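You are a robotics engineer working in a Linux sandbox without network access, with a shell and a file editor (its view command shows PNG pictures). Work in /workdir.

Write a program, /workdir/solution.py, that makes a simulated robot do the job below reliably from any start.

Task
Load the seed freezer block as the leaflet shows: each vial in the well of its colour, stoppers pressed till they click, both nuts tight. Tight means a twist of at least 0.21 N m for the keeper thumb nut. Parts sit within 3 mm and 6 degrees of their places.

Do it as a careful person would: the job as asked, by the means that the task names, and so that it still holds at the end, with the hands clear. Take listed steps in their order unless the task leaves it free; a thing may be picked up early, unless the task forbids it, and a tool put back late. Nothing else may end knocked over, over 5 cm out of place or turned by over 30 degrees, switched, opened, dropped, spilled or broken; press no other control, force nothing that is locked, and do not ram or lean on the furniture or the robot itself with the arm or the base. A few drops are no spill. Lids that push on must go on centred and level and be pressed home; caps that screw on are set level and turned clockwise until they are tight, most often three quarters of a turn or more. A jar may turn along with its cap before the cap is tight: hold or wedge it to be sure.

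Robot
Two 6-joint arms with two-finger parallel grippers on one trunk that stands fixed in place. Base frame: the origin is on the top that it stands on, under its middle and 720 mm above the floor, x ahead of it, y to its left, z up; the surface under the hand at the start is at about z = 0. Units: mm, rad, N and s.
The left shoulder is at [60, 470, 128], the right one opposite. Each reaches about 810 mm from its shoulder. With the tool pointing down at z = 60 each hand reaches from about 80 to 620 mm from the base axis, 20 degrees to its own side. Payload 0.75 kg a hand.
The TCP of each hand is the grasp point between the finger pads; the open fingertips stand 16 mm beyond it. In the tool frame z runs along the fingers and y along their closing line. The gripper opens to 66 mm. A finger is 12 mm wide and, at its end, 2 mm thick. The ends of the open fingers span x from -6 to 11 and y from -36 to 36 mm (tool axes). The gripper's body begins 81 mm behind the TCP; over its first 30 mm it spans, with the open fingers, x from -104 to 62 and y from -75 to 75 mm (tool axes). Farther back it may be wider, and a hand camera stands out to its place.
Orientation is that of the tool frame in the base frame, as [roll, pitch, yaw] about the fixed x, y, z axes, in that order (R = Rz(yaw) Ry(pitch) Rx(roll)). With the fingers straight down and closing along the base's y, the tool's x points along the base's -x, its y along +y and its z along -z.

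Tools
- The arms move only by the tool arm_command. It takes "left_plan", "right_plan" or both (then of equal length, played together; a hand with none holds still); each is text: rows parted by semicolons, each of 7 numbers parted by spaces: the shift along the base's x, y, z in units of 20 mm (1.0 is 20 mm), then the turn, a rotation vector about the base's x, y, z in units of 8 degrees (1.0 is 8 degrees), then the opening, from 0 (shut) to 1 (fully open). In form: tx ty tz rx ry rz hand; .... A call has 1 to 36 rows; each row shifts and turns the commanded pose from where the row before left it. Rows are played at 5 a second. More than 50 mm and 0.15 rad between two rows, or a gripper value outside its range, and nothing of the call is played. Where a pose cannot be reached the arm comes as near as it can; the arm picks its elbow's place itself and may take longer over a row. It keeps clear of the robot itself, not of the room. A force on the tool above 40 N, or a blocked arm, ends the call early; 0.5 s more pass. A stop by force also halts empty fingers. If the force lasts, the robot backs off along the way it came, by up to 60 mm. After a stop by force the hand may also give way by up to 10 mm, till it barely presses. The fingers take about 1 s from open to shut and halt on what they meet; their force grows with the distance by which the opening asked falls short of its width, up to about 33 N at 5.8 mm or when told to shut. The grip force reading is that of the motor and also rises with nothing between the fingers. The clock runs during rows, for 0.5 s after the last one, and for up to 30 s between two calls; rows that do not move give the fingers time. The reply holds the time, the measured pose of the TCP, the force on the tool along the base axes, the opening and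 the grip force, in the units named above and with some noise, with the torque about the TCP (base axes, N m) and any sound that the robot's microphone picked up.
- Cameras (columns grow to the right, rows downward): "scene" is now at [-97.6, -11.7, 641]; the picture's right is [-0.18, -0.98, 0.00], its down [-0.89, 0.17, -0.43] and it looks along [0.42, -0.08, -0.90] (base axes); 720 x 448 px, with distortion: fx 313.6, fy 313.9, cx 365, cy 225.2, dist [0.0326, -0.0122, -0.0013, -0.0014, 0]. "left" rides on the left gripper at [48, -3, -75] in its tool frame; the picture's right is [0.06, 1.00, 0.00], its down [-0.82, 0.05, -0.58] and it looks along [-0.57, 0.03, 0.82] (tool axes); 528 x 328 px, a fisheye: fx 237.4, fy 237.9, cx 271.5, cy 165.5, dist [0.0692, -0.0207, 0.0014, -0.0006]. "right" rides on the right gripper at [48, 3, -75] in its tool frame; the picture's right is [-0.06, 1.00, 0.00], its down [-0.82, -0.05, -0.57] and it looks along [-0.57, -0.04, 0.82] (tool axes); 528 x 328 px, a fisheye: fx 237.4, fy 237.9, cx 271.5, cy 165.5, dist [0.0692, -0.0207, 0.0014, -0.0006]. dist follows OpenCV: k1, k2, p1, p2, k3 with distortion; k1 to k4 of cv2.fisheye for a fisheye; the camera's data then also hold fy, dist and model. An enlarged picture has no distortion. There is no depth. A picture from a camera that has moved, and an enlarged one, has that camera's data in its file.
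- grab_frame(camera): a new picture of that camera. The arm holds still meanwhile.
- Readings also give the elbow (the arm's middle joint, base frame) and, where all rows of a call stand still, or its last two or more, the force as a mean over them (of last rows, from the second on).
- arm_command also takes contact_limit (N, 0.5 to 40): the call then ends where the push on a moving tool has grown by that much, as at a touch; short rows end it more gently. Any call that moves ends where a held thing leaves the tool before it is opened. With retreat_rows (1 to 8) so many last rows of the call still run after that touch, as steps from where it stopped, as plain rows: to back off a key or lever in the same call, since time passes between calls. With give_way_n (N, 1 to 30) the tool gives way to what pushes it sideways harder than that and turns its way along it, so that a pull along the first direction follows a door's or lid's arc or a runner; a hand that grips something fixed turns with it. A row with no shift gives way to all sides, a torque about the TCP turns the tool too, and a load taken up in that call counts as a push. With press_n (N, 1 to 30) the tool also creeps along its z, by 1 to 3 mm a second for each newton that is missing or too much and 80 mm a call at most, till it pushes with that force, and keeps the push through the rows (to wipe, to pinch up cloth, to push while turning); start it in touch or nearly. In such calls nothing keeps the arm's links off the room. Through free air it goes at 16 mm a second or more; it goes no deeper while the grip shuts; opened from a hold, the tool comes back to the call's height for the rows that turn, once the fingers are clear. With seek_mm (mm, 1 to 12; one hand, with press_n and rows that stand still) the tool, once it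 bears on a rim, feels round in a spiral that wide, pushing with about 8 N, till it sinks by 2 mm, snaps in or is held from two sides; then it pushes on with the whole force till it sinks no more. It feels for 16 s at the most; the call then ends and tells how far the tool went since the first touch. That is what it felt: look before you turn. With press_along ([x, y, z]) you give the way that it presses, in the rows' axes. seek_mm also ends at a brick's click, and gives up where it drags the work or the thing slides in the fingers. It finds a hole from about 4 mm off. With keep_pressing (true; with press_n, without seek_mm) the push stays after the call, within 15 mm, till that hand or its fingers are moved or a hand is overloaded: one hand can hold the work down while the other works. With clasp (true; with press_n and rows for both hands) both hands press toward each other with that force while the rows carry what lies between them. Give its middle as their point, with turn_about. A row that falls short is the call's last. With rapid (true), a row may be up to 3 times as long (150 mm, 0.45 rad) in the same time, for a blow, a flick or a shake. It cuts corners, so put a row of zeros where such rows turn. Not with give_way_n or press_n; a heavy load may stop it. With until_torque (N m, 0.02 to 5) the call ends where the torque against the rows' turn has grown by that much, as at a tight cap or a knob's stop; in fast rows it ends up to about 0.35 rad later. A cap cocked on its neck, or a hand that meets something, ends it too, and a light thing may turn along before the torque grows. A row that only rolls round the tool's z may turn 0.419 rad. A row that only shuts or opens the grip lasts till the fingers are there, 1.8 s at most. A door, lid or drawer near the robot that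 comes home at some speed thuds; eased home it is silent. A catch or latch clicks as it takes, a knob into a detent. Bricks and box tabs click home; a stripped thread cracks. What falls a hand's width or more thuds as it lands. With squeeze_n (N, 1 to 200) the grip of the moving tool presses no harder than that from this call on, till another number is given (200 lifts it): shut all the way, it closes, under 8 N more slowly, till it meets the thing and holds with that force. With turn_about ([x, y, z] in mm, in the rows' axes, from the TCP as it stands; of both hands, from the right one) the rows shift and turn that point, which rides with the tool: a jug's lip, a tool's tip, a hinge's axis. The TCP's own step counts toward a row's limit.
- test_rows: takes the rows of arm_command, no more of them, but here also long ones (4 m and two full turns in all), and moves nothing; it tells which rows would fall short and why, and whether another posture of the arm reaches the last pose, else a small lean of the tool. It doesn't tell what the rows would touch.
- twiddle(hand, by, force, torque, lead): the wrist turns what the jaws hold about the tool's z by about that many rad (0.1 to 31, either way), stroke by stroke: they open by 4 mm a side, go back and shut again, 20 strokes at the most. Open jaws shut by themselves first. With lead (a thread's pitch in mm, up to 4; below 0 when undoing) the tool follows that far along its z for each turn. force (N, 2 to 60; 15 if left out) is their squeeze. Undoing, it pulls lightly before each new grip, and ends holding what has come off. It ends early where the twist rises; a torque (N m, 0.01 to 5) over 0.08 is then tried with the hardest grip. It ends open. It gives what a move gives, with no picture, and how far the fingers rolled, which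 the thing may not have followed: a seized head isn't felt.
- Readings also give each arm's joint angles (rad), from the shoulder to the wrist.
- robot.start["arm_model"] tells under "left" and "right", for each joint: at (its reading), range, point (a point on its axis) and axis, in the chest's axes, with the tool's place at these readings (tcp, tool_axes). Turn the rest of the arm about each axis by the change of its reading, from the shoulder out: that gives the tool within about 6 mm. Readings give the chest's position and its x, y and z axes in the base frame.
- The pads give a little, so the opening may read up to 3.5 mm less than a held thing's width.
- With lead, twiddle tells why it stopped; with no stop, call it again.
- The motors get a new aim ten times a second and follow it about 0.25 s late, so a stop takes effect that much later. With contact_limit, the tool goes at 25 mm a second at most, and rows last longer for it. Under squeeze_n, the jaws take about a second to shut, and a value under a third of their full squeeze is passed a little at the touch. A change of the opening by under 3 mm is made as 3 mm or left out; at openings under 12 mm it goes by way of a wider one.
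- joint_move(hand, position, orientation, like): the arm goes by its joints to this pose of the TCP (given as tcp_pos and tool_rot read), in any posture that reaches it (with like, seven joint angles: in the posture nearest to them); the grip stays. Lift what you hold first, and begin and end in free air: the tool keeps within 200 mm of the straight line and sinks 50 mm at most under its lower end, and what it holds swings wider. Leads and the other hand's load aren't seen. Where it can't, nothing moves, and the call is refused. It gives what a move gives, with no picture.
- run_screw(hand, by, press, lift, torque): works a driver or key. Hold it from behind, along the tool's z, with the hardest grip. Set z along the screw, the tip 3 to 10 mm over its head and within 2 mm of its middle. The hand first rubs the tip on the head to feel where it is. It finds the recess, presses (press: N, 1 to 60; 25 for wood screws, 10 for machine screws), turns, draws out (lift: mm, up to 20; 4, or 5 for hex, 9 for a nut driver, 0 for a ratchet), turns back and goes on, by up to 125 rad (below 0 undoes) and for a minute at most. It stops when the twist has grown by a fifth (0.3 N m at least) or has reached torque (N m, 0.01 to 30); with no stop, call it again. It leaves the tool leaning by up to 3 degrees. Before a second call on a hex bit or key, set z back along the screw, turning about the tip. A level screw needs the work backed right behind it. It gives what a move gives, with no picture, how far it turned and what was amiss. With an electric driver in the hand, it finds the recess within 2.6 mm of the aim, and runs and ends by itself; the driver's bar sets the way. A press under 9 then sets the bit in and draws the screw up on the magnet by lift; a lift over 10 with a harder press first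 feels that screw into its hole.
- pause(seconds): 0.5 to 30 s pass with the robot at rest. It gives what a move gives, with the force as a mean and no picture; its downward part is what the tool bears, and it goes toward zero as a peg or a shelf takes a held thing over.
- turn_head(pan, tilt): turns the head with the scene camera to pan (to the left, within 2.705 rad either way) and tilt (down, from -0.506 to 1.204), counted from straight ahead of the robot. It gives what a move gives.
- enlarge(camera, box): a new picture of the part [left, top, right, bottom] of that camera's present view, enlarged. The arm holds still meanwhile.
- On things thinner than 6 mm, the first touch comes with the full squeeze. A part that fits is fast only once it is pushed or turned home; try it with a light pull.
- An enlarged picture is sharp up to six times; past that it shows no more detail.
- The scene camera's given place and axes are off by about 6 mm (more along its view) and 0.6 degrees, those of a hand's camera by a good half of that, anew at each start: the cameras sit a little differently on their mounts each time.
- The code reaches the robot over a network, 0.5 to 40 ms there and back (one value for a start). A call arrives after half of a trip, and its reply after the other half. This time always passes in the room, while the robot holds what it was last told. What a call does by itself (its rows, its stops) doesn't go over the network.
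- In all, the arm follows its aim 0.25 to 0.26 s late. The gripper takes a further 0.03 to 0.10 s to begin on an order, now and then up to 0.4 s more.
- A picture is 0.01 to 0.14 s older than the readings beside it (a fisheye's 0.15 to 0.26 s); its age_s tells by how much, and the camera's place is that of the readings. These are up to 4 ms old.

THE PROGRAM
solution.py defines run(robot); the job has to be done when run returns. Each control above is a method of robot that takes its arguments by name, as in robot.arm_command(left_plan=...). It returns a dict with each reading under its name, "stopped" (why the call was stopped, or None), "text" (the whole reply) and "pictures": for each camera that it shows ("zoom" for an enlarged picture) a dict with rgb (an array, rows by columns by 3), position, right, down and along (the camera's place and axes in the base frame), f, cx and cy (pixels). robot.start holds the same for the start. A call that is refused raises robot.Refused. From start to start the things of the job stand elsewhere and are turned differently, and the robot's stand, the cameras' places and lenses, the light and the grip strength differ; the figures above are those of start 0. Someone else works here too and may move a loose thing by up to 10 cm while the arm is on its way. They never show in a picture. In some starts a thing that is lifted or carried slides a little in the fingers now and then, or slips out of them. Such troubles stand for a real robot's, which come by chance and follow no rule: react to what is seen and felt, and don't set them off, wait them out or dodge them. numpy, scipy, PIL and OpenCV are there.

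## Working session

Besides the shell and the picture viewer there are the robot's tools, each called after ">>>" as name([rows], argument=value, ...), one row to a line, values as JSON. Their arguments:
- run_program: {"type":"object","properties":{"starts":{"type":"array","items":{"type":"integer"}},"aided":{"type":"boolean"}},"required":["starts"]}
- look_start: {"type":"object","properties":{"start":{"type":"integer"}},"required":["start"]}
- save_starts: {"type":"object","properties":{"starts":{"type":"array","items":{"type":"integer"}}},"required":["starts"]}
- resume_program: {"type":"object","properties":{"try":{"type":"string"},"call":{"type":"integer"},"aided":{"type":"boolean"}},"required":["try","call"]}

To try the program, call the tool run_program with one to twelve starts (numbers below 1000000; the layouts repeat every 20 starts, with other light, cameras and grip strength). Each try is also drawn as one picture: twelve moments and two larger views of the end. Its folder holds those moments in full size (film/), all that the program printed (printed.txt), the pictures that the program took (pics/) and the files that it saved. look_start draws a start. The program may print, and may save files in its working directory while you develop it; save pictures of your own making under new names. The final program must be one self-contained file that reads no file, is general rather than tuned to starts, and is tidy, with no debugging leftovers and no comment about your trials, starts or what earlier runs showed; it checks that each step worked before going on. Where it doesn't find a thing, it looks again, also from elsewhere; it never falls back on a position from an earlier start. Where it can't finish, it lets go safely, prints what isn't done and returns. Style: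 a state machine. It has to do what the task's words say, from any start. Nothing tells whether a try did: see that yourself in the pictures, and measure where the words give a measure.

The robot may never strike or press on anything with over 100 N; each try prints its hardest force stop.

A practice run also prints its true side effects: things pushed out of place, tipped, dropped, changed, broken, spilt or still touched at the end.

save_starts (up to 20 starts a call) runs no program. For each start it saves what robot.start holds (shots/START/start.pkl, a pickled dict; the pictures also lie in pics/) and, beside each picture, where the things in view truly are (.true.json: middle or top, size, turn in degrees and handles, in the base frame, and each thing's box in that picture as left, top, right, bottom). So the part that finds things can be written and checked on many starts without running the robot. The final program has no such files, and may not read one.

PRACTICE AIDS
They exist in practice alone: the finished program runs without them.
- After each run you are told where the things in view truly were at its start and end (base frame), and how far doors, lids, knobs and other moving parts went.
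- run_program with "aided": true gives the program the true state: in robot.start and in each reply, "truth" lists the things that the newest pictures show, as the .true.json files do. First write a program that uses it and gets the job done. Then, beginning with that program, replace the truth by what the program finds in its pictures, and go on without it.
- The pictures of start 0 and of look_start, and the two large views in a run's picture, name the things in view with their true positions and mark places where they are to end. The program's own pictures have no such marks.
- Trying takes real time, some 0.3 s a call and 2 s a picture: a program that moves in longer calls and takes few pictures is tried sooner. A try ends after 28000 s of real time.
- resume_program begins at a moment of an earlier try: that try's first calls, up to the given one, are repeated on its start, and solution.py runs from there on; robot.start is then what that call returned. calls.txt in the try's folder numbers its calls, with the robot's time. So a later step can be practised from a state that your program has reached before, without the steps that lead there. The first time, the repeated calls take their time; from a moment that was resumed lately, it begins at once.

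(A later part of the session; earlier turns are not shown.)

```bash
cd /workdir && cat src/80_job.py
```

```text
# ---------------------------------------------------------------- the job

# Where to try next, around the aim, when a part doesn't go in: x, y and the plate's turn.
PECKS = np.array([(0, 0, 0), (0, 0, 0), (1, 0, 0), (-1, 0, 0), (0, 1, 0), (0, -1, 0), (0, 0, 0.01), (0, 0, -0.01),
                  (1.4, 1.4, 0), (-1.4, -1.4, 0), (-1.4, 1.4, 0), (1.4, -1.4, 0)])
ENTERING = ((2.5, 0.5), (4.0, 1.5), (4.5, 3.5), (7.0, 4.0))     # how deep a part is aimed, and the push on it
PRESS_FORCES = (6, 10, 14, 18, 21, 24)
NUT_PITCH = 1.0
ENOUGH_TWIST = 0.31     # N m as the wrist's motor reads it: what is asked, the joint's friction and a margin
AMPLE_TWIST = 0.38
MOST_TROUBLES = 10      # in one step


class Job:
    """The state machine. Each state is a method that returns the name of the next."""

    def __init__(self, robot):
        self.robot = robot
        self.hands = [Hand(robot, side) for side in ("left", "right")]
        self.world = World(self.hands)
        for hand in self.hands:
            hand.world = self.world
        self.calibration = Calibration(self.hands)
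        self.random = np.random.default_rng(0)
        self.picture = None     # the first survey
        self.calibrated = False
        self.steps = list(STEPS)
        self.plan = None
        self.goal = None        # the tool pose that is being made for
        self.begin_step()

    def begin_step(self):
        self.troubles = 0
        self.at_seat = False    # whether the part may have been left on its seat
        self.presses = 0
        self.turned = 0.0
        self.firm = False       # whether the stopper has clicked, or the nut is tight
        self.world.bad_poses = []

    def run(self):
        state = "get_ready"
        while state:
            try:
                state = getattr(self, state)()
            except (Trouble, self.robot.Refused) as trouble:
                self.troubles += 1
                print(f"While fitting {self.step.words}: {trouble}")
                state = "recover" if self.troubles < MOST_TROUBLES else "give_up"

    @property
    def step(self):
        return self.steps[0]

    @property
    def hand(self):
        return self.plan.hand

    @property
    def seat(self):
        return self.world.block @ self.step.seat

    def park(self, but=None):
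        for hand in self.hands:
            if hand is not but:
                hand.park()

    # getting to know the table

    def scene_view(self, picture):
        return View(picture, camera_pose(picture) @ small_pose(self.calibration.scene_error))

    def find_rings(self, view):
        where = Scan(view, self.world).block()
        fit = where is not None and locate(view, rings_outline, where, 8, [10, 10, 10, 0.03, 0.03, 0.05])
        return fit if fit and fit.share > 0.4 else None

    def map_table(self, view):
        scan = Scan(view, self.world)
        self.world.table = scan.table()
        found = {"rack": scan.rack(), "leaflet": scan.leaflet()}
        self.world.places.update({name: where for name, where in found.items() if where is not None})
        self.world.loose = []
        self.world.update(scan)

    def get_ready(self):
        self.park()
        for pan in (0.0, 0.4, -0.4):
            self.picture = survey_picture(self.robot, pan)
            view = self.scene_view(self.picture)
            fit = self.find_rings(view)
            if fit:
                self.calibration.new_block_place(fit.pose)
                self.calibration.add("scene", camera_pose(self.picture), view, fit)
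                self.calibration.solve()
                self.world.places["block"] = self.calibration.block
                self.map_table(self.scene_view(self.picture))
                return "calibrate"
        raise Trouble("the block isn't to be seen")

    def calibrate(self):
        for hand in self.hands:
            sightings = self.calibration.sightings[hand]
            for tool in calibration_poses(hand, self.world, 8, self.random) if len(sightings) < 6 else ():
                hand.travel(tool)
                view, fit = hand.sight_block(rings_outline, 40 if len(sightings) < 3 else 15, [10, 10, 10, 0.07, 0.07, 0.07])
                if fit.share > 0.7 and fit.count > 120:
                    self.calibration.add(hand, hand.motors(), view, fit)
                    self.calibration.solve()
                    self.world.places["block"] = self.calibration.block
            hand.park()
            if len(sightings) < 6:
                raise Trouble(f"the {hand.side} hand's camera hasn't seen the block well enough")
        self.map_table(self.scene_view(self.picture))
        self.calibrated = True
        return "choose"

    def survey(self, pan):
        """Looks at the whole table again."""
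        self.park()
        view = self.scene_view(survey_picture(self.robot, pan))
        fit = self.find_rings(view)
        if fit and (apart(fit.pose, self.world.block) > 4 or abs(yaw_of(inverse(fit.pose) @ self.world.block)) > 0.03):
            self.world.places["block"] = flat_pose(*fit.pose[:2, 3], yaw_of(fit.pose))
        self.world.update(Scan(view, self.world))

    def search(self):
        """Looks for a missing part with the scene camera, also turned aside, and then with the hands' cameras."""
        for pan in (0.0, 0.4, -0.4):
            self.survey(pan)
            if self.candidates():
                return "choose"
        for hand in self.hands:
            for reach, heading in lattice([230, 400, 520], [-0.2, 0.3, 0.75, 1.15]):
                heading *= -np.sign(hand.kin.shoulder[1])
                place = hand.kin.shoulder * [1, 1, 0] + about(2, heading) @ [reach, 0, 0]
                tool = pose(place + 170 * UP, tool_rotation(heading, reach / 1500))
                if clearance(hand, tool, FULL_OPENING, self.world.solids()) > 10:
                    hand.travel(tool)
                    hand.scan(place, 150)
                    if self.candidates():
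                        return "choose"
            hand.park()
        self.troubles += MOST_TROUBLES / 2
        raise Trouble(f"no {self.step.name} is to be seen")

    # taking a part

    def candidates(self):
        return self.world.nearest(self.step.name, self.seat[:3, 3])

    def choose(self):
        if not self.candidates():
            return "search"
        plans = (plan_step(self.hands, part, self.seat, self.world) for part in self.candidates()[:2])
        plan = plan_clearing(self.hands, self.steps, self.world) or min(plans, key=lambda plan: plan.cost)
        if plan.cost > TOO_COSTLY:
            raise Trouble(f"neither hand can move the {self.step.name}")
        self.plan = plan
        self.park(but=self.hand)
        return "sight_studs" if self.step.kind == "plate" and plan.spot is None else "approach"

    def hover_over_seat(self, rise):
        hand = self.hand
        tool = hand.cheapest(*ways_to_put(hand, self.plan.part, self.seat, self.plan.grip, self.world))
        hand.lift()
        hand.travel(raised(hand, tool, max(CARRY_HEIGHT - self.step.height, rise)))
        hand.go_above(tool, rise)

    def sight_studs(self):
        """The plate will hide the block, so the hand looks at that first, from where it will hold the plate."""
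        self.hover_over_seat(30)
        self.hand.find_block()
        return "approach"

    def approach(self):
        hand, part = self.hand, self.plan.part
        self.goal, expected = hand.cheapest(*ways_to_take(hand, part, self.plan.grip, self.world)), part.pose
        hand.lift()
        hand.opening = FULL_OPENING
        hand.travel(raised(hand, self.goal, CARRY_HEIGHT - part.pose[2, 3] / 2))
        hand.scan(part.middle, 160 if part.kind == "plate" else 110)
        if part not in self.world.loose or apart(part.pose, expected) > 10:
            self.troubles += 0.5
            return "choose" if self.troubles < MOST_TROUBLES else "give_up"
        goal = hand.cheapest(*ways_to_take(hand, part, self.plan.grip, self.world))
        if np.linalg.norm(pose_vector(inverse(goal) @ self.goal)[3:]) > 0.2:
            hand.travel(raised(hand, goal, CARRY_HEIGHT - part.pose[2, 3] / 2))
        self.goal = goal
        return "grasp"

    def follow_part(self, reach):
        """Looks at the part to be gripped and aims anew. Returns how far it was off."""
        part = self.plan.part
        where = self.hand.find(part, reach)
        if where is None:
            self.world.loose = [other for other in self.world.loose if other is not part]
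            self.goal = None
            raise Trouble(f"the {part.name} isn't where it was")
        off, self.goal, part.pose = apart(where, part.pose), where @ inverse(levelled(part.pose)) @ self.goal, where
        return off

    def close_in(self):
        """From just above the part, brings the fingers round it by sight and shuts them."""
        hand, part = self.hand, self.plan.part
        if not any(self.follow_part(12) < 3 for _ in range(4)):
            raise Trouble(f"the {part.name} is moving")
        hand.go_above(self.goal, 2)
        for _ in range(3):
            hand.settle(self.goal, 1.0, 1.2)
            if self.follow_part(5) < 1.2:
                break
        if np.linalg.norm((hand.tool() - self.goal)[:3, 3]) > 5:
            raise Trouble(f"the fingers don't get round the {part.name}")
        hand.shut_on(part)

    def grasp(self):
        hand, part = self.hand, self.plan.part
        hand.opening = GRIPS[part.kind].opening
        hand.go_above(self.goal, clear_of(part.kind))
        self.close_in()
        self.world.loose.remove(part)
        self.goal = None
        hand.lift()
        hand.sight_load()
        return "carry"

    # putting it in its place

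    def carry(self):
        spot = self.plan.spot
        self.goal = self.hand.bring_over(self.seat if spot is None else spot)
        return "insert" if spot is None else "set_down"

    def set_down(self):
        self.hand.set_down(self.plan.spot)
        return "choose"

    def gone_in(self):
        """Whether the held part is below its entry; of the plate, both ends."""
        ends = [(*stud, 0) for stud in STUDS] if self.step.kind == "plate" else [(0, 0, 0)]
        return carry(inverse(self.hand.block) @ self.hand.load(), ends)[:, 2].max() < self.step.entry - 2.7

    def enters(self, entry):
        """Lowers the held part from just above a pose, pushing more and more. A nut would tilt under the last push."""
        hand = self.hand
        hand.settle(hand.aim_at(shifted(entry, 3.5 * UP)), 0.55, 1.5, hand.held[:3, 3])
        for deep, force in ENTERING[:-1] if self.step.kind == "nut" else ENTERING:
            hand.move(hand.aim_at(shifted(entry, -deep * UP)), 2.5, push=-force * UP)
            if self.gone_in():
                hand.bear_down(hand.block @ self.step.seat)
                hand.sight_load()
                return self.gone_in()
        return False

    def insert(self):
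        hand, step = self.hand, self.step
        depth = step.entry - step.height
        hand.sounds, self.at_seat, self.turned = "", True, 0.0
        for peck in PECKS * (1 if step.kind in ("nut", "plate") else 1.8):
            hand.go_above(hand.aim_at(self.seat), depth + 13)
            if step.kind == "nut":
                hand.find_stud(step.place)
                hand.move(shifted(hand.aim_at(self.seat), (depth + 10) * UP))
            elif step.kind != "plate":
                hand.find_block()
            hand.sight_load()
            if self.enters(hand.block @ step.seat @ flat_pose(*peck, depth)):
                return self.fastening() if hand.holds_well() else "release"
        raise Trouble(f"the {step.name} doesn't go in")

    def fastening(self):
        return {"stopper": "press", "nut": "turn_nut"}.get(self.step.kind, "release")

    def press(self):
        hand, aim = self.hand, self.hand.tool()
        for force in PRESS_FORCES:
            if "snap" in hand.sounds or hand.press(shifted(aim, (hand.tool() - aim)[2, 3] * UP), force):
                break
        hand.follow([hand.tool()], push=0 * UP)
        self.presses += 1
        self.firm = "snap" in hand.sounds
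        return "release"

    def stroke(self, angles):
        """Poses that turn the held nut clockwise by some angles, as far as the arm can follow."""
        hand = self.hand
        nut = pose(hand.load()[:3, 3])
        screw = pose(np.outer(angles, -UP) * NUT_PITCH / (2 * np.pi), about(2, -angles))
        tools = nut @ screw @ inverse(nut) @ hand.tool()
        room = clearance(hand, shifted(tools, 5 * UP), GRIPS["nut"].width, self.world.solids())
        return tools[:np.cumprod((strain(hand, tools) < 6) & (room > 0)).sum()]

    def turn_nut(self):
        hand, tools = self.hand, self.stroke(-CLOCKWISE[1:])
        stopped = len(tools) and hand.follow(tools, push=-UP, until_torque=0.15)
        self.turned += 0.5 + len(tools) * -CLOCKWISE[1]
        self.world.drag_block(self.step.place, hand.load())
        if stopped and hand.load()[2, 3] < NUT_SEATED + 2:
            return "tighten"
        if self.turned > 70:
            self.turned = 40
            self.troubles += 2
            raise Trouble("the nut doesn't run down")
        return "regrip"

    def tighten(self):
        """Turns on slowly till the twist is ample. A weak grip may slip sooner, but must have borne enough."""
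        hand, twists = self.hand, [0.0]
        for tool in self.stroke(np.arange(1, 20) * 0.04):
            hand.follow([tool], push=0 * UP)
            twists.append(hand.motor_torques()[5] / -tool[2, 2])
            if min(twists[-2:]) > AMPLE_TWIST:
                break
        self.world.drag_block(self.step.place, hand.load())
        self.firm = np.minimum(twists[1:], twists[:-1]).max(initial=0) > ENOUGH_TWIST
        return "release" if self.firm else "regrip"

    def regrip(self):
        """Takes a new hold of a stopper or a nut that is on its seat."""
        hand, part = self.hand, self.plan.part
        if hand.part:
            hand.let_go()
            hand.go_above(hand.tool(), clear_of(part.kind))
        if part.kind == "nut":
            self.plan.hand, self.goal = plan_stroke(self.hands, part, self.world)
        else:
            self.goal = hand.cheapest(*ways_to_take(hand, part, self.plan.grip, self.world))
        self.park(but=self.hand)
        self.hand.opening = GRIPS[part.kind].opening
        self.hand.travel(raised(self.hand, self.goal, clear_of(part.kind)))
        self.close_in()
        return self.fastening()

    def release(self):
        self.hand.let_go()
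        self.hand.go_above(self.hand.tool(), clear_of(self.step.kind))
        return "check"

    def check(self):
        """Looks at the seat: the part is home, or needs more work there, or has to be taken again."""
        step, part = self.step, self.plan.part
        home = part.pose = self.world.block @ step.home
        part.pose = self.hand.find(part, 5, np.arange(0, step.entry - home[2, 3] + 1, 5))
        if part.pose is None:
            self.at_seat, part.pose = False, home
            raise Trouble(f"the {part.name} isn't on its seat")
        if apart(part.pose, home) > 6 or part.pose[2, 3] > step.height + 3.5:
            self.at_seat = False
            self.world.loose.append(part)
            raise Trouble(f"the {part.name} sits badly")
        if step.kind in ("stopper", "nut") and not self.firm:
            if self.presses >= 3:
                self.presses = 0
                self.troubles += MOST_TROUBLES / 2
                raise Trouble("the stopper doesn't click")
            return "regrip"
        self.world.seated.append(Part(step.kind, step.home, step.colour))
        self.steps.pop(0)
        self.begin_step()
        return "choose" if self.steps else "finish"

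    # troubles and ends

    def recover(self):
        """Gets clear, and takes up the step again from what is then seen."""
        if self.goal is not None:
            self.world.bad_poses.append(self.goal)
        self.goal = None
        for hand in self.hands:
            fastened = self.turned or self.firm
            if hand.opening == 0 and (fastened or not hand.part or not hand.grips(hand.part.kind)):
                hand.let_go()
            hand.lift()
        if not self.calibrated:
            return "get_ready"
        if self.plan and self.hand.part:
            self.at_seat = False
            self.survey(0.0)
            if self.troubles < 2 and self.hand.part.kind != "plate":
                return "carry"
            self.hand.put_aside()
        elif self.at_seat:
            self.hover_over_seat(clear_of(self.step.kind) + 12)
            return "check"
        else:
            self.survey(0.0)
        return "choose"

    def give_up(self):
        for hand in self.hands:
            with suppress(Trouble, self.robot.Refused):
                if hand.part and hand.grips(hand.part.kind) and not (self.turned or self.firm):
                    hand.put_aside()
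            with suppress(Trouble, self.robot.Refused):
                hand.let_go()
                hand.park()
        print("Not done:", ", ".join(step.words for step in self.steps))

    def finish(self):
        with suppress(Trouble, self.robot.Refused):
            self.park()
        print("The block is loaded.")


def run(robot):
    Job(robot).run()
```

```bash
cd /workdir && cat src/70_hand.py
```

```text
# ---------------------------------------------------------------- the hands

def between_pads(where):
    """The pose (tool axes) that flat pads give to a part near it; the part's y is their closing line."""
    across, up = np.array([0.0, 1.0, 0.0]), unit(where[:3, 2] * [1, 0, 1])
    return pose(where[:3, 3] * [1, 0, 1], np.column_stack([np.cross(across, up), across, up]))


class Hand(Arm):
    """An arm that finds its way among the things, and sees and holds parts."""

    def __init__(self, robot, side):
        super().__init__(robot, side)
        self.world = None
        self.part = None        # what it holds
        self.held = None        # the pose of that in the tool's axes
        self.block = None       # the block's pose as this hand saw it last

    def load(self):
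        return self.tool() @ self.held

    def aim_at(self, target):
        """The tool pose that has the held part at a pose, turned about its axis as it is now."""
        yaw = yaw_of(inverse(target) @ self.load())
        if self.part.kind == "plate":
            yaw = np.pi * np.round(yaw / np.pi)
        return target @ flat_pose(0, 0, yaw) @ inverse(self.held)

    def cheapest(self, tools, costs):
        """Of some poses, the best for the hand as it stands."""
        if costs.min() > TOO_COSTLY:
            raise Trouble(f"the {self.side} hand has no room")
        return tools[np.argmin(costs + 0.1 * np.abs(self.kin.joints(tools)[:, 5] - self.motors()[5]))]

    # motion

    def travel(self, goal):
        load = carry(self.held, part_points(self.part.kind)) if self.part else np.zeros((0, 3))
        tools = route(self, goal, self.opening, self.world.solids(), load)
        if tools is None:
            raise Trouble(f"the {self.side} arm finds no free way")
        self.go(tools)

    def go_above(self, tool, rise):
        """Goes up or down over a pose, slowly where it is near."""
        ends = np.sqrt(np.maximum([self.tool()[2, 3] - tool[2, 3], rise], 0) + 4)
        rises = np.linspace(*ends, int(abs(ends[1] - ends[0]) / 1.1) + 2)[1:] ** 2 - 4
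        self.go(raised(self, tool, rises))

    def lift(self):
        tool = self.tool()
        lowest = carry(self.load(), part_points(self.part.kind))[:, 2].min() if self.part else tool[2, 3] - 20
        if lowest < CARRY_HEIGHT - 8:
            self.go_above(tool, CARRY_HEIGHT - lowest)

    def park(self):
        rest = pose(self.kin.shoulder + [230, 0, 100], tool_rotation(0, 0))
        if apart(self.tool(), rest) > 20:
            self.lift()
            self.travel(rest)

    # holding

    def grips(self, kind):
        """Whether the fingers are shut on something of a part's width."""
        return self.opening == 0 and abs(self.read("grip_width") - GRIPS[kind].width) < 3

    def holds_well(self):
        x, _, z = carry(self.held, GRIPS[self.part.kind].height * UP)
        return abs(x - 2.5) < 5 and 2 < z < 13.5

    def shut_on(self, part):
        self.open_to(0, 2)
        if not self.grips(part.kind):
            raise Trouble(f"the fingers have missed the {part.name}")
        self.part, self.held = part, between_pads(inverse(self.tool()) @ part.pose)

    def let_go(self):
        if self.part:
            self.part.pose = levelled(self.load())
        self.open_to(GRIPS[self.part.kind].opening if self.part else max(self.opening, 40), 2)
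        self.part = self.held = None

    def bring_over(self, target):
        """Carries the held part to above a pose. Returns the tool's pose at that."""
        self.lift()
        goal = self.cheapest(*ways_to_put(self, self.part, target, inverse(self.held), self.world))
        self.travel(raised(self, goal, CARRY_HEIGHT - target[2, 3]))
        self.sight_load()
        return goal

    def bear_down(self, target):
        """Lowers the held part till it rests at a pose."""
        for force in (1.5, 3.5, 6):
            self.move(self.aim_at(shifted(target, -UP)), 3, push=-force * UP)
            if self.load()[2, 3] < target[2, 3] + 1.3:
                break

    def set_down(self, spot):
        """Puts the held part on the table, as far as the fingertips leave room for that."""
        part, tips = self.part, carry(self.aim_at(spot), finger_points(0))[:, 2].min()
        self.go_above(self.aim_at(spot), 8 - min(tips, 0))
        self.bear_down(shifted(spot, max(-1.5, 2 - tips) * UP))
        self.let_go()
        part.pose[2, 3] = 0
        self.world.loose.append(part)
        self.lift()

    def put_aside(self):
        """Sets the held part down on the nearest free spot."""
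        here, part = self.load()[:3, 3], self.part
        spots = free_spots(part, self.world, lambda places: np.linalg.norm(places - here, axis=1))
        for spot in islice(spots, 60):
            if ways_to_put(self, part, spot, inverse(self.held), self.world)[1].min() < 6:
                self.bring_over(spot)
                return self.set_down(spot)
        raise Trouble(f"there is no free spot for the {part.name}")

    # sight

    def scan(self, place, reach):
        """Looks for loose parts around a place."""
        view = self.look(place * [1, 1, 0] + box_hull((reach, reach), 0, 70))
        self.world.update(Scan(view, self.world, place, reach))

    def find(self, part, reach, rises=(0,)):
        """Where exactly a part stands that is expected at its pose, or so much higher; None if it isn't there."""
        points = carry(part.pose, part_points(part.kind))
        view = self.look(np.vstack([points + shift for shift in box_hull((reach + 6, reach + 6), -3, 6 + max(rises))]),
                         self.world.solids(without=[part]))
        spread = [reach, reach, 1.5, 0.005, 0.005, 0.04 if part.kind == "plate" else 0.001]
        fit = best_fit(view, OUTLINES[part.name], part.pose, reach, spread, variants=pose(np.outer(rises, UP)))
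        if part.kind in CAPS and part.pose[2, 3] < BLOCK_TOP and kind_of_cap(view, Part(part.kind, fit.pose)) != part.kind:
            return None
        return levelled(fit.pose) if fit.share > 0.6 and fit.count > 30 else None

    def sight_load(self):
        """Measures how the part lies between the fingers, in which it may have slid and turned."""
        kind, where = self.part.kind, self.tool() @ between_pads(self.held)
        if not self.grips(kind):
            raise Trouble(f"the {self.part.name} has slipped out of the fingers")
        points = carry(where, part_points(kind))
        view = self.look(np.vstack([points + shift for shift in box_hull((12, 12), -12, 12)]), self.world.solids())
        pivot, plane = pose(GRIPS[kind].height * UP), self.tool()[:3, [0, 2]].T
        spread = [3, 0.8, 3, 0.015, 0.05, 0.015 if kind == "plate" else 0.001]
        for reach, turns in ((5, (0, -0.06, 0.06)), (12, (0, -0.1, 0.1, -0.2, 0.2, -0.3, 0.3))):
            variants = pivot @ pose(rotation=about(1, turns)) @ inverse(pivot)
            fit = best_fit(view, OUTLINES[self.part.name], where, reach, spread, plane, variants)
            if fit.share > 0.5:
                self.held = inverse(self.tool()) @ fit.pose
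                return
        raise Trouble(f"the {self.part.name} isn't seen in the hand")

    def sight_block(self, outline, reach, spread):
        block = self.world.block
        solids = self.world.solids(without=["block"]) + (solids_of(self.part.kind, self.load()) if self.part else [])
        view = self.look(carry(block, box_hull(BLOCK_HALF + reach, BLOCK_TOP, BLOCK_TOP + 20)), solids)
        return view, best_fit(view, outline, block, reach, spread)

    def find_block(self):
        """Measures the block's pose from where the hand is."""
        for reach in (4, 25):
            _, fit = self.sight_block(block_outline, reach, [reach, reach, 0.6, 0.004, 0.004, 0.004 * reach])
            if fit.share > 0.55 and fit.count > 40:
                self.block = fit.pose
                self.world.places["block"] = flat_pose(*fit.pose[:2, 3], yaw_of(fit.pose))
                return
        raise Trouble("the block isn't where it was")

    def find_stud(self, stud):
        """Tells the block's place by a stud, as the plate hides the rings. The held nut is moved out of the view."""
        tool, where = self.tool(), self.world.block @ flat_pose(*stud)
        eye, nut, away = (tool @ self.mount)[:3, 3], carry(self.load(), 5 * UP), unit(tool[:3, 0] * [-1, -1, 0])
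        shadow = eye + (nut - eye) * (eye[2] - STUD_TOP) / (eye[2] - nut[2])
        self.move(raised(self, shifted(tool, max(0, 28 - (shadow - where[:3, 3]) @ away) * away), 0))
        view = self.look(carry(where, box_hull((24, 24), STUD_SHOULDER, STUD_TOP)), solids_of("nut", self.load()))
        fit = best_fit(view, stud_outline, where, 12, [12, 12, 0.5, 0.001, 0.001, 0.001])
        if fit.share < 0.55:
            raise Trouble("the stud isn't where it was")
        self.world.drag_block(stud, fit.pose)
        self.block = self.world.block
```

```bash
cd /workdir && cat src/20_view.py src/25_head.py src/30_edges.py
```

```text
# ---------------------------------------------------------------- pictures

def camera_pose(picture):
    axes = np.column_stack([picture["right"], picture["down"], picture["along"]])
    u, _, v = np.linalg.svd(axes)
    return pose(picture["position"], u @ v)


def lens_pixels(picture, local):
    """Where points, given in a camera's axes, lie in its whole (not enlarged) picture."""
    x, y, z = np.moveaxis(np.asarray(local, float), -1, 0)
    k, side = picture["dist"], np.hypot(x, y) + 1e-9
    if picture["model"] == "fisheye":
        angle = np.arctan2(side, z)
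        scale = angle * (1 + k[0] * angle ** 2 + k[1] * angle ** 4) / side
    else:
        slope = np.minimum(side / np.maximum(z, 1e-3), 1.6)
        scale = slope * (1 + k[0] * slope ** 2 + k[1] * slope ** 4) / side
    return np.stack([picture["cx"] + picture["f"] * scale * x, picture["cy"] + picture["fy"] * scale * y], -1)


def box_around(picture, local, margin=4):
    """The part of a camera's picture that holds some points, for an enlargement."""
    pixels = lens_pixels(picture, local)
    size = np.array(picture["rgb"].shape[1::-1])
    low = np.clip(pixels.min(0) - margin, 0, size - 60)
    high = np.clip(pixels.max(0) + margin, low + 60, size)
    return [int(v) for v in (*low, *high)]


def sample(image, pixels):
    shape = pixels.shape[:-1]
    if not pixels.size:
        return np.zeros(shape + image.shape[2:], image.dtype)
    grid = pixels.reshape(-1, shape[-1], 2).astype(np.float32)
    values = cv2.remap(image, grid[..., 0], grid[..., 1], cv2.INTER_LINEAR, borderMode=cv2.BORDER_REPLICATE)
    return values.reshape(shape + image.shape[2:])


def chroma(rgb):
    """Colour without brightness: the logarithms of red and of blue against green."""
    logs = np.log(np.asarray(rgb, np.float32) + 8)
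    return np.stack([logs[..., 0] - logs[..., 1], logs[..., 2] - logs[..., 1]], -1)


class View:
    """An enlarged picture, which has no distortion, and the pose of its camera."""

    def __init__(self, picture, camera):
        self.rgb = cv2.GaussianBlur(picture["rgb"].astype(np.float32), (0, 0), 0.8)
        self.f, self.centre = picture["f"], np.array([picture["cx"], picture["cy"]]) - 0.5
        self.size = np.array(self.rgb.shape[1::-1])
        self.camera = camera
        self.covered = np.zeros(self.rgb.shape[:2], np.uint8)

    @property
    def eye(self):
        return self.camera[:3, 3]

    def local(self, points):
        return (np.asarray(points, float) - self.eye) @ self.camera[:3, :3]

    def pixels(self, points):
        local = self.local(points)
        return self.centre + self.f * local[..., :2] / np.maximum(local[..., 2:], 1.0)

    def inside(self, pixels, margin=3):
        return ((pixels > margin) & (pixels < self.size - 1 - margin)).all(-1)

    def colours(self, points):
        return sample(self.rgb, self.pixels(points))

    def outline(self, hulls, grow=0):
        """A mask of convex bodies, each given by points of its hull."""
        mask = np.zeros_like(self.covered)
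        for hull in hulls:
            if (self.local(hull)[:, 2] > 3).all():
                pixels = np.clip(self.pixels(hull), -20000, 20000)
                cv2.fillConvexPoly(mask, cv2.convexHull(pixels.round().astype(np.int32)), 1)
        return cv2.dilate(mask, np.ones((2 * grow + 1,) * 2, np.uint8)) if grow else mask

    def look_up(self, image, points, outside):
        """The values of an image of the picture's size at some points."""
        pixels = self.pixels(points)
        column, row = np.moveaxis(np.clip(pixels.round(), 0, self.size - 1).astype(np.int32), -1, 0)
        return np.where(self.inside(pixels), image[row, column], outside)

    def shows(self, points):
        return self.look_up(self.covered, points, 1) == 0


class HandView(View):
    """A view from between the fingers, past some solids."""

    RAY = np.cumsum(np.linspace(2.5, 8, 26))[:, None, None]

    def __init__(self, picture, camera, tool, width, solids):
        super().__init__(picture, camera)
        self.tool, self.width, self.solids = tool, width, [solid for solid in solids if not solid.clear]
        self.covered = self.outline([carry(tool, hull) for hull in finger_hulls(width)], 3)

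    def shows(self, points):
        between = np.abs(carry(inverse(self.tool), points)[:, 1]) < self.width / 2 + 2.5
        free = distance_to(self.solids, points + self.RAY * unit(self.eye - points), 2).min(0) > 1
        return free & np.where(between, self.inside(self.pixels(points)), super().shows(points))


def mosaic(whole, tiles):
    """One picture from enlarged parts of a whole one, each brought to the exposure of the whole."""
    f = min(tile["f"] for tile in tiles)
    low = f * np.min([-np.array([tile["cx"], tile["cy"]]) / tile["f"] for tile in tiles], 0)
    high = f * np.max([(np.array(tile["rgb"].shape[1::-1]) - [tile["cx"], tile["cy"]]) / tile["f"] for tile in tiles], 0)
    width, height = (high - low).astype(int)
    rgb = np.zeros((height, width, 3), np.float32)
    for tile in tiles:
        centre, scale = np.array([tile["cx"], tile["cy"]]), f / tile["f"]
        rows, columns = np.mgrid[:tile["rgb"].shape[0]:6, :tile["rgb"].shape[1]:6]
        rays = np.stack([columns - centre[0], rows - centre[1], np.full(rows.shape, tile["f"])], -1)
        ratios = (sample(whole["rgb"], lens_pixels(whole, rays)) + 1.0) / (tile["rgb"][rows, columns] + 1.0)
        placing = np.column_stack([scale * np.eye(2), scale * (0.5 - centre) - low - 0.5])
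        cv2.warpAffine((tile["rgb"] * np.median(ratios, (0, 1))).astype(np.float32), placing, (width, height), rgb,
                       borderMode=cv2.BORDER_TRANSPARENT)
    return dict(tiles[0], rgb=rgb, f=f, cx=-low[0], cy=-low[1])


def survey_picture(robot, pan):
    """A sharp picture of the table from the scene camera."""
    robot.turn_head(pan=pan, tilt=1.0)
    whole = robot.grab_frame(camera="scene")["pictures"]["scene"]
    boxes = [[left, top, left + 200, top + 125] for top in (60, 178, 296) for left in (75, 265, 455)]
    return mosaic(whole, [robot.enlarge(camera="scene", box=box)["pictures"]["zoom"] for box in boxes])


# ---------------------------------------------------------------- fitting outlines to pictures
#
# An outline is an array of edge points, one a row: place (3), direction along the edge (3)
# and the colour step to expect across it (3, all zero where any step will do). The step is
# counted from the right of the edge's direction to its left, as the camera sees it.

def edges(points, tangents, step=(0, 0, 0)):
    points = np.asarray(points, float)
    return np.hstack([points, np.broadcast_to(tangents, points.shape), np.broadcast_to(step, points.shape)])


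def circle_points(radius, z, count=48, centre=(0, 0)):
    angles = np.linspace(0, 2 * np.pi, count, endpoint=False)
    return np.column_stack([centre[0] + radius * np.cos(angles), centre[1] + radius * np.sin(angles),
                            np.full(count, float(z))])


def circle_edges(radius, z, count=48, centre=(0, 0), step=(0, 0, 0)):
    """A level circle; the step leads from its outside to its inside."""
    return edges(circle_points(radius, z, count, centre), np.cross(UP, circle_points(1, 0, count)), step)


def straight_edges(start, end, count, step=(0, 0, 0)):
    start, end = np.asarray(start, float), np.asarray(end, float)
    return edges(start + np.linspace(0.06, 0.94, count)[:, None] * (end - start), unit(end - start), step)


def near_arc(radius, z, eye, step=(0, 0, 0), count=64):
    """The part of a cylinder's girth that faces the eye."""
    arc = circle_edges(radius, z, count, step=step)
    return arc[arc[:, :2] @ eye[:2] > radius * (radius + 0.12 * np.linalg.norm(eye[:2]))]


def far_arc(radius, z, eye, count):
    arc = circle_edges(radius, z, count)
    return arc[arc[:, :2] @ eye[:2] < radius ** 2]


def flanks(radius, low, high, eye, count, step=(0, 0, 0)):
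    """The two sides of a cylinder as the eye sees them; the step leads into the cylinder."""
    spread = np.arccos(min(1.0, radius / (np.linalg.norm(eye[:2]) + 1e-9)))
    bearing = np.arctan2(eye[1], eye[0])
    right, left = (radius * np.array([np.cos(bearing + s), np.sin(bearing + s)]) for s in (spread, -spread))
    return np.vstack([straight_edges([*right, low], [*right, high], count, step),
                      straight_edges([*left, high], [*left, low], count, step)])


def colour_step(name):
    """The direction in which the colour changes from something grey to a printed colour."""
    if name not in TINTS:
        return np.zeros(3)
    colour = np.exp([TINTS[name][0], 0, TINTS[name][1]])
    return unit(colour - colour.mean())


def rings_outline(eye):
    return np.vstack([circle_edges(RING_RADIUS, BLOCK_TOP, 48, centre, colour_step(name)) for name, centre in WELLS.items()])


def placed(rows, where):
    return np.hstack([carry(where, rows[:, :3]), rows[:, 3:6] @ where[:3, :3].T, rows[:, 6:]])


def bevel_edges(radius, z, eye, count):
    """The part of a 45 degree bevel's lower rim that the eye sees."""
    rim = circle_edges(radius, z, count)
    return rim[(unit(eye - rim[:, :3]) * (rim[:, :3] * [1, 1, 0] / radius + UP)).sum(1) > 0.1]


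def stud_outline(eye):
    """The threaded end of a stud, and its shoulder as it shows through the plate."""
    bevel, sides = bevel_edges(2.7, STUD_TOP - 0.8, eye, 32), int(3 + 30 * np.linalg.norm(unit(eye - STUD_TOP * UP)[:2]))
    return np.vstack([circle_edges(2, STUD_TOP, 32), bevel[bevel[:, :2] @ eye[:2] < 0],
                      flanks(2.95, NUT_SEATED + 0.5, STUD_TOP - 1.5, eye, sides), near_arc(5.6, STUD_SHOULDER, eye, count=40)])


def block_outline(eye):
    studs = [placed(stud_outline(eye - (*stud, 0))[::3], flat_pose(*stud)) for stud in STUDS]
    return np.vstack([rings_outline(eye), box_outline(BLOCK_HALF, 0, BLOCK_TOP, eye, 4.0), *studs])


def vial_outline(colour, eye):
    (low, high), step = LABEL_SPAN, colour_step(colour)
    sides = int(2 + 24 * np.linalg.norm(unit(eye - 36 * UP)[:2]))
    return np.vstack([near_arc(12.1, low, eye, step), near_arc(12.1, high, eye, -step),
                      flanks(12.1, low, high, eye, sides, step), far_arc(12.1, high, eye, count=32),
                      far_arc(12, VIAL_HEIGHT, eye, count=48)])


def cartridge_outline(eye):
    top = HEIGHTS["cartridge"]
    return np.vstack([near_arc(12, 0.5, eye), circle_edges(12, top - 1, 48), flanks(12, 2, top - 2, eye, 28)])


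def stopper_outline(eye):
    (plug, _, _), (radius, low, high) = SHAPES["stopper"]
    tip = near_arc(plug, 2, eye)
    past_cap = tip[:, :3] + (low - 2) / (eye[2] - 2) * (eye - tip[:, :3])
    return np.vstack([circle_edges(radius - 1, high, 64), bevel_edges(radius, high - 1, eye, 64),
                      near_arc(radius, low, eye, count=96), flanks(radius, low, high - 1, eye, 5),
                      tip[np.linalg.norm(past_cap[:, :2], axis=1) > radius + 0.5]])


def nut_outline(eye):
    radius, low, high = SHAPES["nut"][1]
    return np.vstack([circle_edges(radius - 0.2, high, 72), near_arc(radius, low, eye, count=72),
                      circle_edges(3.5, high, 28, step=-unit(np.ones(3))), flanks(radius, low, high, eye, 5)])


def box_corners(half, z):
    return np.array([[half[0], half[1], z], [-half[0], half[1], z], [-half[0], -half[1], z], [half[0], -half[1], z]])


def box_hull(half, low, high):
    return np.vstack([box_corners(half, low), box_corners(half, high)])


def box_outline(half, low, high, eye, spacing, step=(0, 0, 0)):
    """The silhouette's level edges of a box seen from above; the step leads into the box."""
    top, parts = box_corners(half, high), []
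    for start, end in zip(top, np.roll(top, -1, 0)):
        faces_eye = np.cross(end - start, UP) @ (eye - start) > 0
        drop = (high - low) * faces_eye * UP
        parts.append(straight_edges(start - drop, end - drop, int(np.linalg.norm(end - start) / spacing) + 2, step))
    return np.vstack(parts)


def plate_outline(eye):
    darker = -unit(np.ones(3))
    handle = box_outline(HANDLE_HALF, PLATE_THICKNESS, HEIGHTS["plate"], eye, 2.0, darker)
    holes = [circle_edges(3.75, PLATE_THICKNESS, 16, centre) for centre in STUDS]
    return np.vstack([box_outline(PLATE_HALF, PLATE_THICKNESS, PLATE_THICKNESS, eye, 4.0), handle, *holes])


def rack_outline(eye):
    return box_outline(RACK_HALF, 0, RACK_TOP, eye, 4.0, unit(np.array([1, 0.4, 0])))


def leaflet_outline(eye):
    left, right = np.outer((1, -1), (0, LEAFLET_HALF[0], 0))
    slope, paper = about(1, LEAFLET_LEAN) @ (60 * UP), unit(np.array([1, 0.7, 0.7]))
    return np.vstack([straight_edges(left, right, 80, paper), straight_edges(right, right + slope, 16, paper),
                      straight_edges(left + slope, left, 16, paper)])


OUTLINES = {"rack": rack_outline, "leaflet": leaflet_outline, "plate": plate_outline,
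            "cartridge": cartridge_outline, "stopper": stopper_outline, "nut": nut_outline,
            **{f"{colour} vial": partial(vial_outline, colour) for colour in COLOURS}}


@dataclass
class Fit:
    """The pose of a body as a picture shows it."""
    pose: np.ndarray
    information: np.ndarray     # of a small pose in the body's axes, from the picture alone
    share: float                # of the edge points in sight, those that were found
    count: int


def outline_in_view(view, outline, where):
    """An outline's points at a pose: the rows, their pixels and the normals (to the left) there."""
    rows = outline(carry(inverse(where), view.eye))
    pixels = view.pixels(carry(where, rows[:, :3]))
    along = unit(view.pixels(carry(where, rows[:, :3] + 0.1 * rows[:, 3:6])) - pixels)
    return rows, pixels, np.column_stack([along[:, 1], -along[:, 0]])


def step_strength(before, after, expected):
    """How strongly the colour changes, against the brightness, and in the expected way if given."""
    change = (after - before) / (0.5 * (before + after).mean(-1, keepdims=True) + 25)
    signed = (change * expected).sum(-1)
    return np.where(np.abs(expected).sum(-1) > 0, 1.3 * signed, np.linalg.norm(change, axis=-1))


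def search_outline(view, outline, where, shifts, blur):
    """The best of some shifts (base axes) of a body, by the edges under its outline."""
    rows, pixels, normals = outline_in_view(view, outline, where)
    keep = slice(None, None, max(1, len(rows) // 120))
    rows, normals, points = rows[keep], normals[keep], carry(where, rows[keep, :3])
    pixels = view.pixels(points + shifts[:, None])
    image = cv2.GaussianBlur(view.rgb, (0, 0), max(0.5, 0.6 * blur))
    gap = max(1.5, blur) * normals
    strength = step_strength(sample(image, pixels - gap), sample(image, pixels + gap), rows[:, 6:])
    shown = view.shows(points) & view.inside(pixels)
    scores = (np.clip(strength, -0.05, 0.3) * shown).sum(1) / (shown.sum(1) + 0.15 * len(rows))
    return shifted(where, shifts[scores.argmax()])


def find_edges(view, pixels, normals, expected, reach):
    """For each edge point, how far along its normal the picture has an edge, and how clear it is."""
    offsets = np.arange(-np.ceil(reach) - 2, np.ceil(reach) + 2.1, 0.5)
    spots = pixels[:, None] + offsets[:, None] * normals[:, None]
    along = 1.2 * normals[:, None, ::-1] * [1, -1]
    profile = sum(sample(view.rgb, spots + k * along) for k in (-1, 0, 1)) / 3
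    level = profile.mean(-1, keepdims=True).mean(1, keepdims=True) + 25
    change = (profile[:, 4:] - profile[:, :-4]) / level
    strength = np.where(np.abs(expected).sum(-1)[:, None] > 0, 1.3 * (change * expected[:, None]).sum(-1),
                        np.linalg.norm(change, axis=-1))
    offsets = offsets[2:-2]
    peak = (strength[:, 1:-1] >= strength[:, :-2]) & (strength[:, 1:-1] > strength[:, 2:])
    merit = np.sqrt(np.maximum(strength[:, 1:-1], 0)) * peak * np.exp(-0.5 * (offsets[1:-1] / reach) ** 2)
    best, every = merit.argmax(1) + 1, np.arange(len(pixels))
    left, top, right = (strength[every, best + k] for k in (-1, 0, 1))
    finer = np.clip(0.5 * (left - right) / np.minimum(left - 2 * top + right, -1e-6), -0.5, 0.5)
    return offsets[best] + 0.5 * finer, top * peak[every, best - 1]


def fit_outline(view, outline, where, spread, reach, faintest=0.035):
    """Refines a body's pose. The spread is its uncertainty beforehand (shift and turn, body axes)."""
    prior, first = np.diag(1 / np.asarray(spread, float) ** 2), where
    fit = Fit(where, np.zeros((6, 6)), 0.0, 0)
    for span in np.maximum(reach * np.array([1, 0.7, 0.45, 0.3, 0.2, 0, 0]), 1.5):
        rows, pixels, normals = outline_in_view(view, outline, where)
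        shown = view.shows(carry(where, rows[:, :3]))
        if shown.sum() < 12:
            return Fit(where, np.zeros((6, 6)), 0.0, 0)
        rows, pixels, normals = rows[shown], pixels[shown], normals[shown]
        offsets, strength = find_edges(view, pixels, normals, rows[:, 6:], span)
        nudges = small_pose(np.diag([0.1, 0.1, 0.1, 1e-3, 1e-3, 1e-3]))
        moved = view.pixels(carry(where @ nudges, rows[:, :3])) - pixels
        slopes = (moved * normals).sum(-1).T / [0.1, 0.1, 0.1, 1e-3, 1e-3, 1e-3]
        noise = max(0.5, 0.3 * span)
        away, change = pose_vector(inverse(first) @ where), np.zeros(6)
        for _ in range(5):
            misses = offsets - slopes @ change
            weights = (strength > faintest) / (1 + (misses / noise) ** 2) / (2.5 * noise) ** 2
            information = slopes.T @ (weights[:, None] * slopes)
            change = np.linalg.solve(information + prior, slopes.T @ (weights * offsets) - prior @ away)
        where = where @ small_pose(change)
        scale = view.f / np.linalg.norm(where[:3, 3] - view.eye)
        found = (strength > faintest) & (np.abs(misses) < max(1.0, 0.35 * scale))
        fit = Fit(where, information, found.mean(), int(found.sum()))
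    return fit


def shift_grid(reach, step, axes):
    """A round grid of shifts in the plane of two directions."""
    ticks = np.arange(-np.floor(reach / step), np.floor(reach / step) + 1) * step
    grid = np.stack(np.meshgrid(ticks, ticks), -1).reshape(-1, 2)
    return grid[np.linalg.norm(grid, axis=1) <= reach] @ np.asarray(axes, float)


def locate(view, outline, where, reach, spread, axes=np.eye(3)[:2]):
    """Finds a body up to reach from where it is expected, and fits it there."""
    scale = view.f / np.linalg.norm(where[:3, 3] - view.eye)
    step = max(0.7, reach / 14)
    where = search_outline(view, outline, where, shift_grid(reach, step, axes), 0.8 * step * scale)
    return fit_outline(view, outline, where, spread, max(3.0, 1.6 * step * scale))


def best_fit(view, outline, where, reach, spread, axes=np.eye(3)[:2], variants=(pose(),)):
    """Fits a body where it is expected, unless a search around there, or around variants of that pose, does better."""
    fits = [fit_outline(view, outline, where, spread, 6)]
    fits += [locate(view, outline, where @ variant, reach, spread, axes) for variant in variants]
    best = np.argmax([fit.count * fit.share * (1.0 if number else 1.15) for number, fit in enumerate(fits)])
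    return fit_outline(view, outline, fits[best].pose, spread, 4)
```

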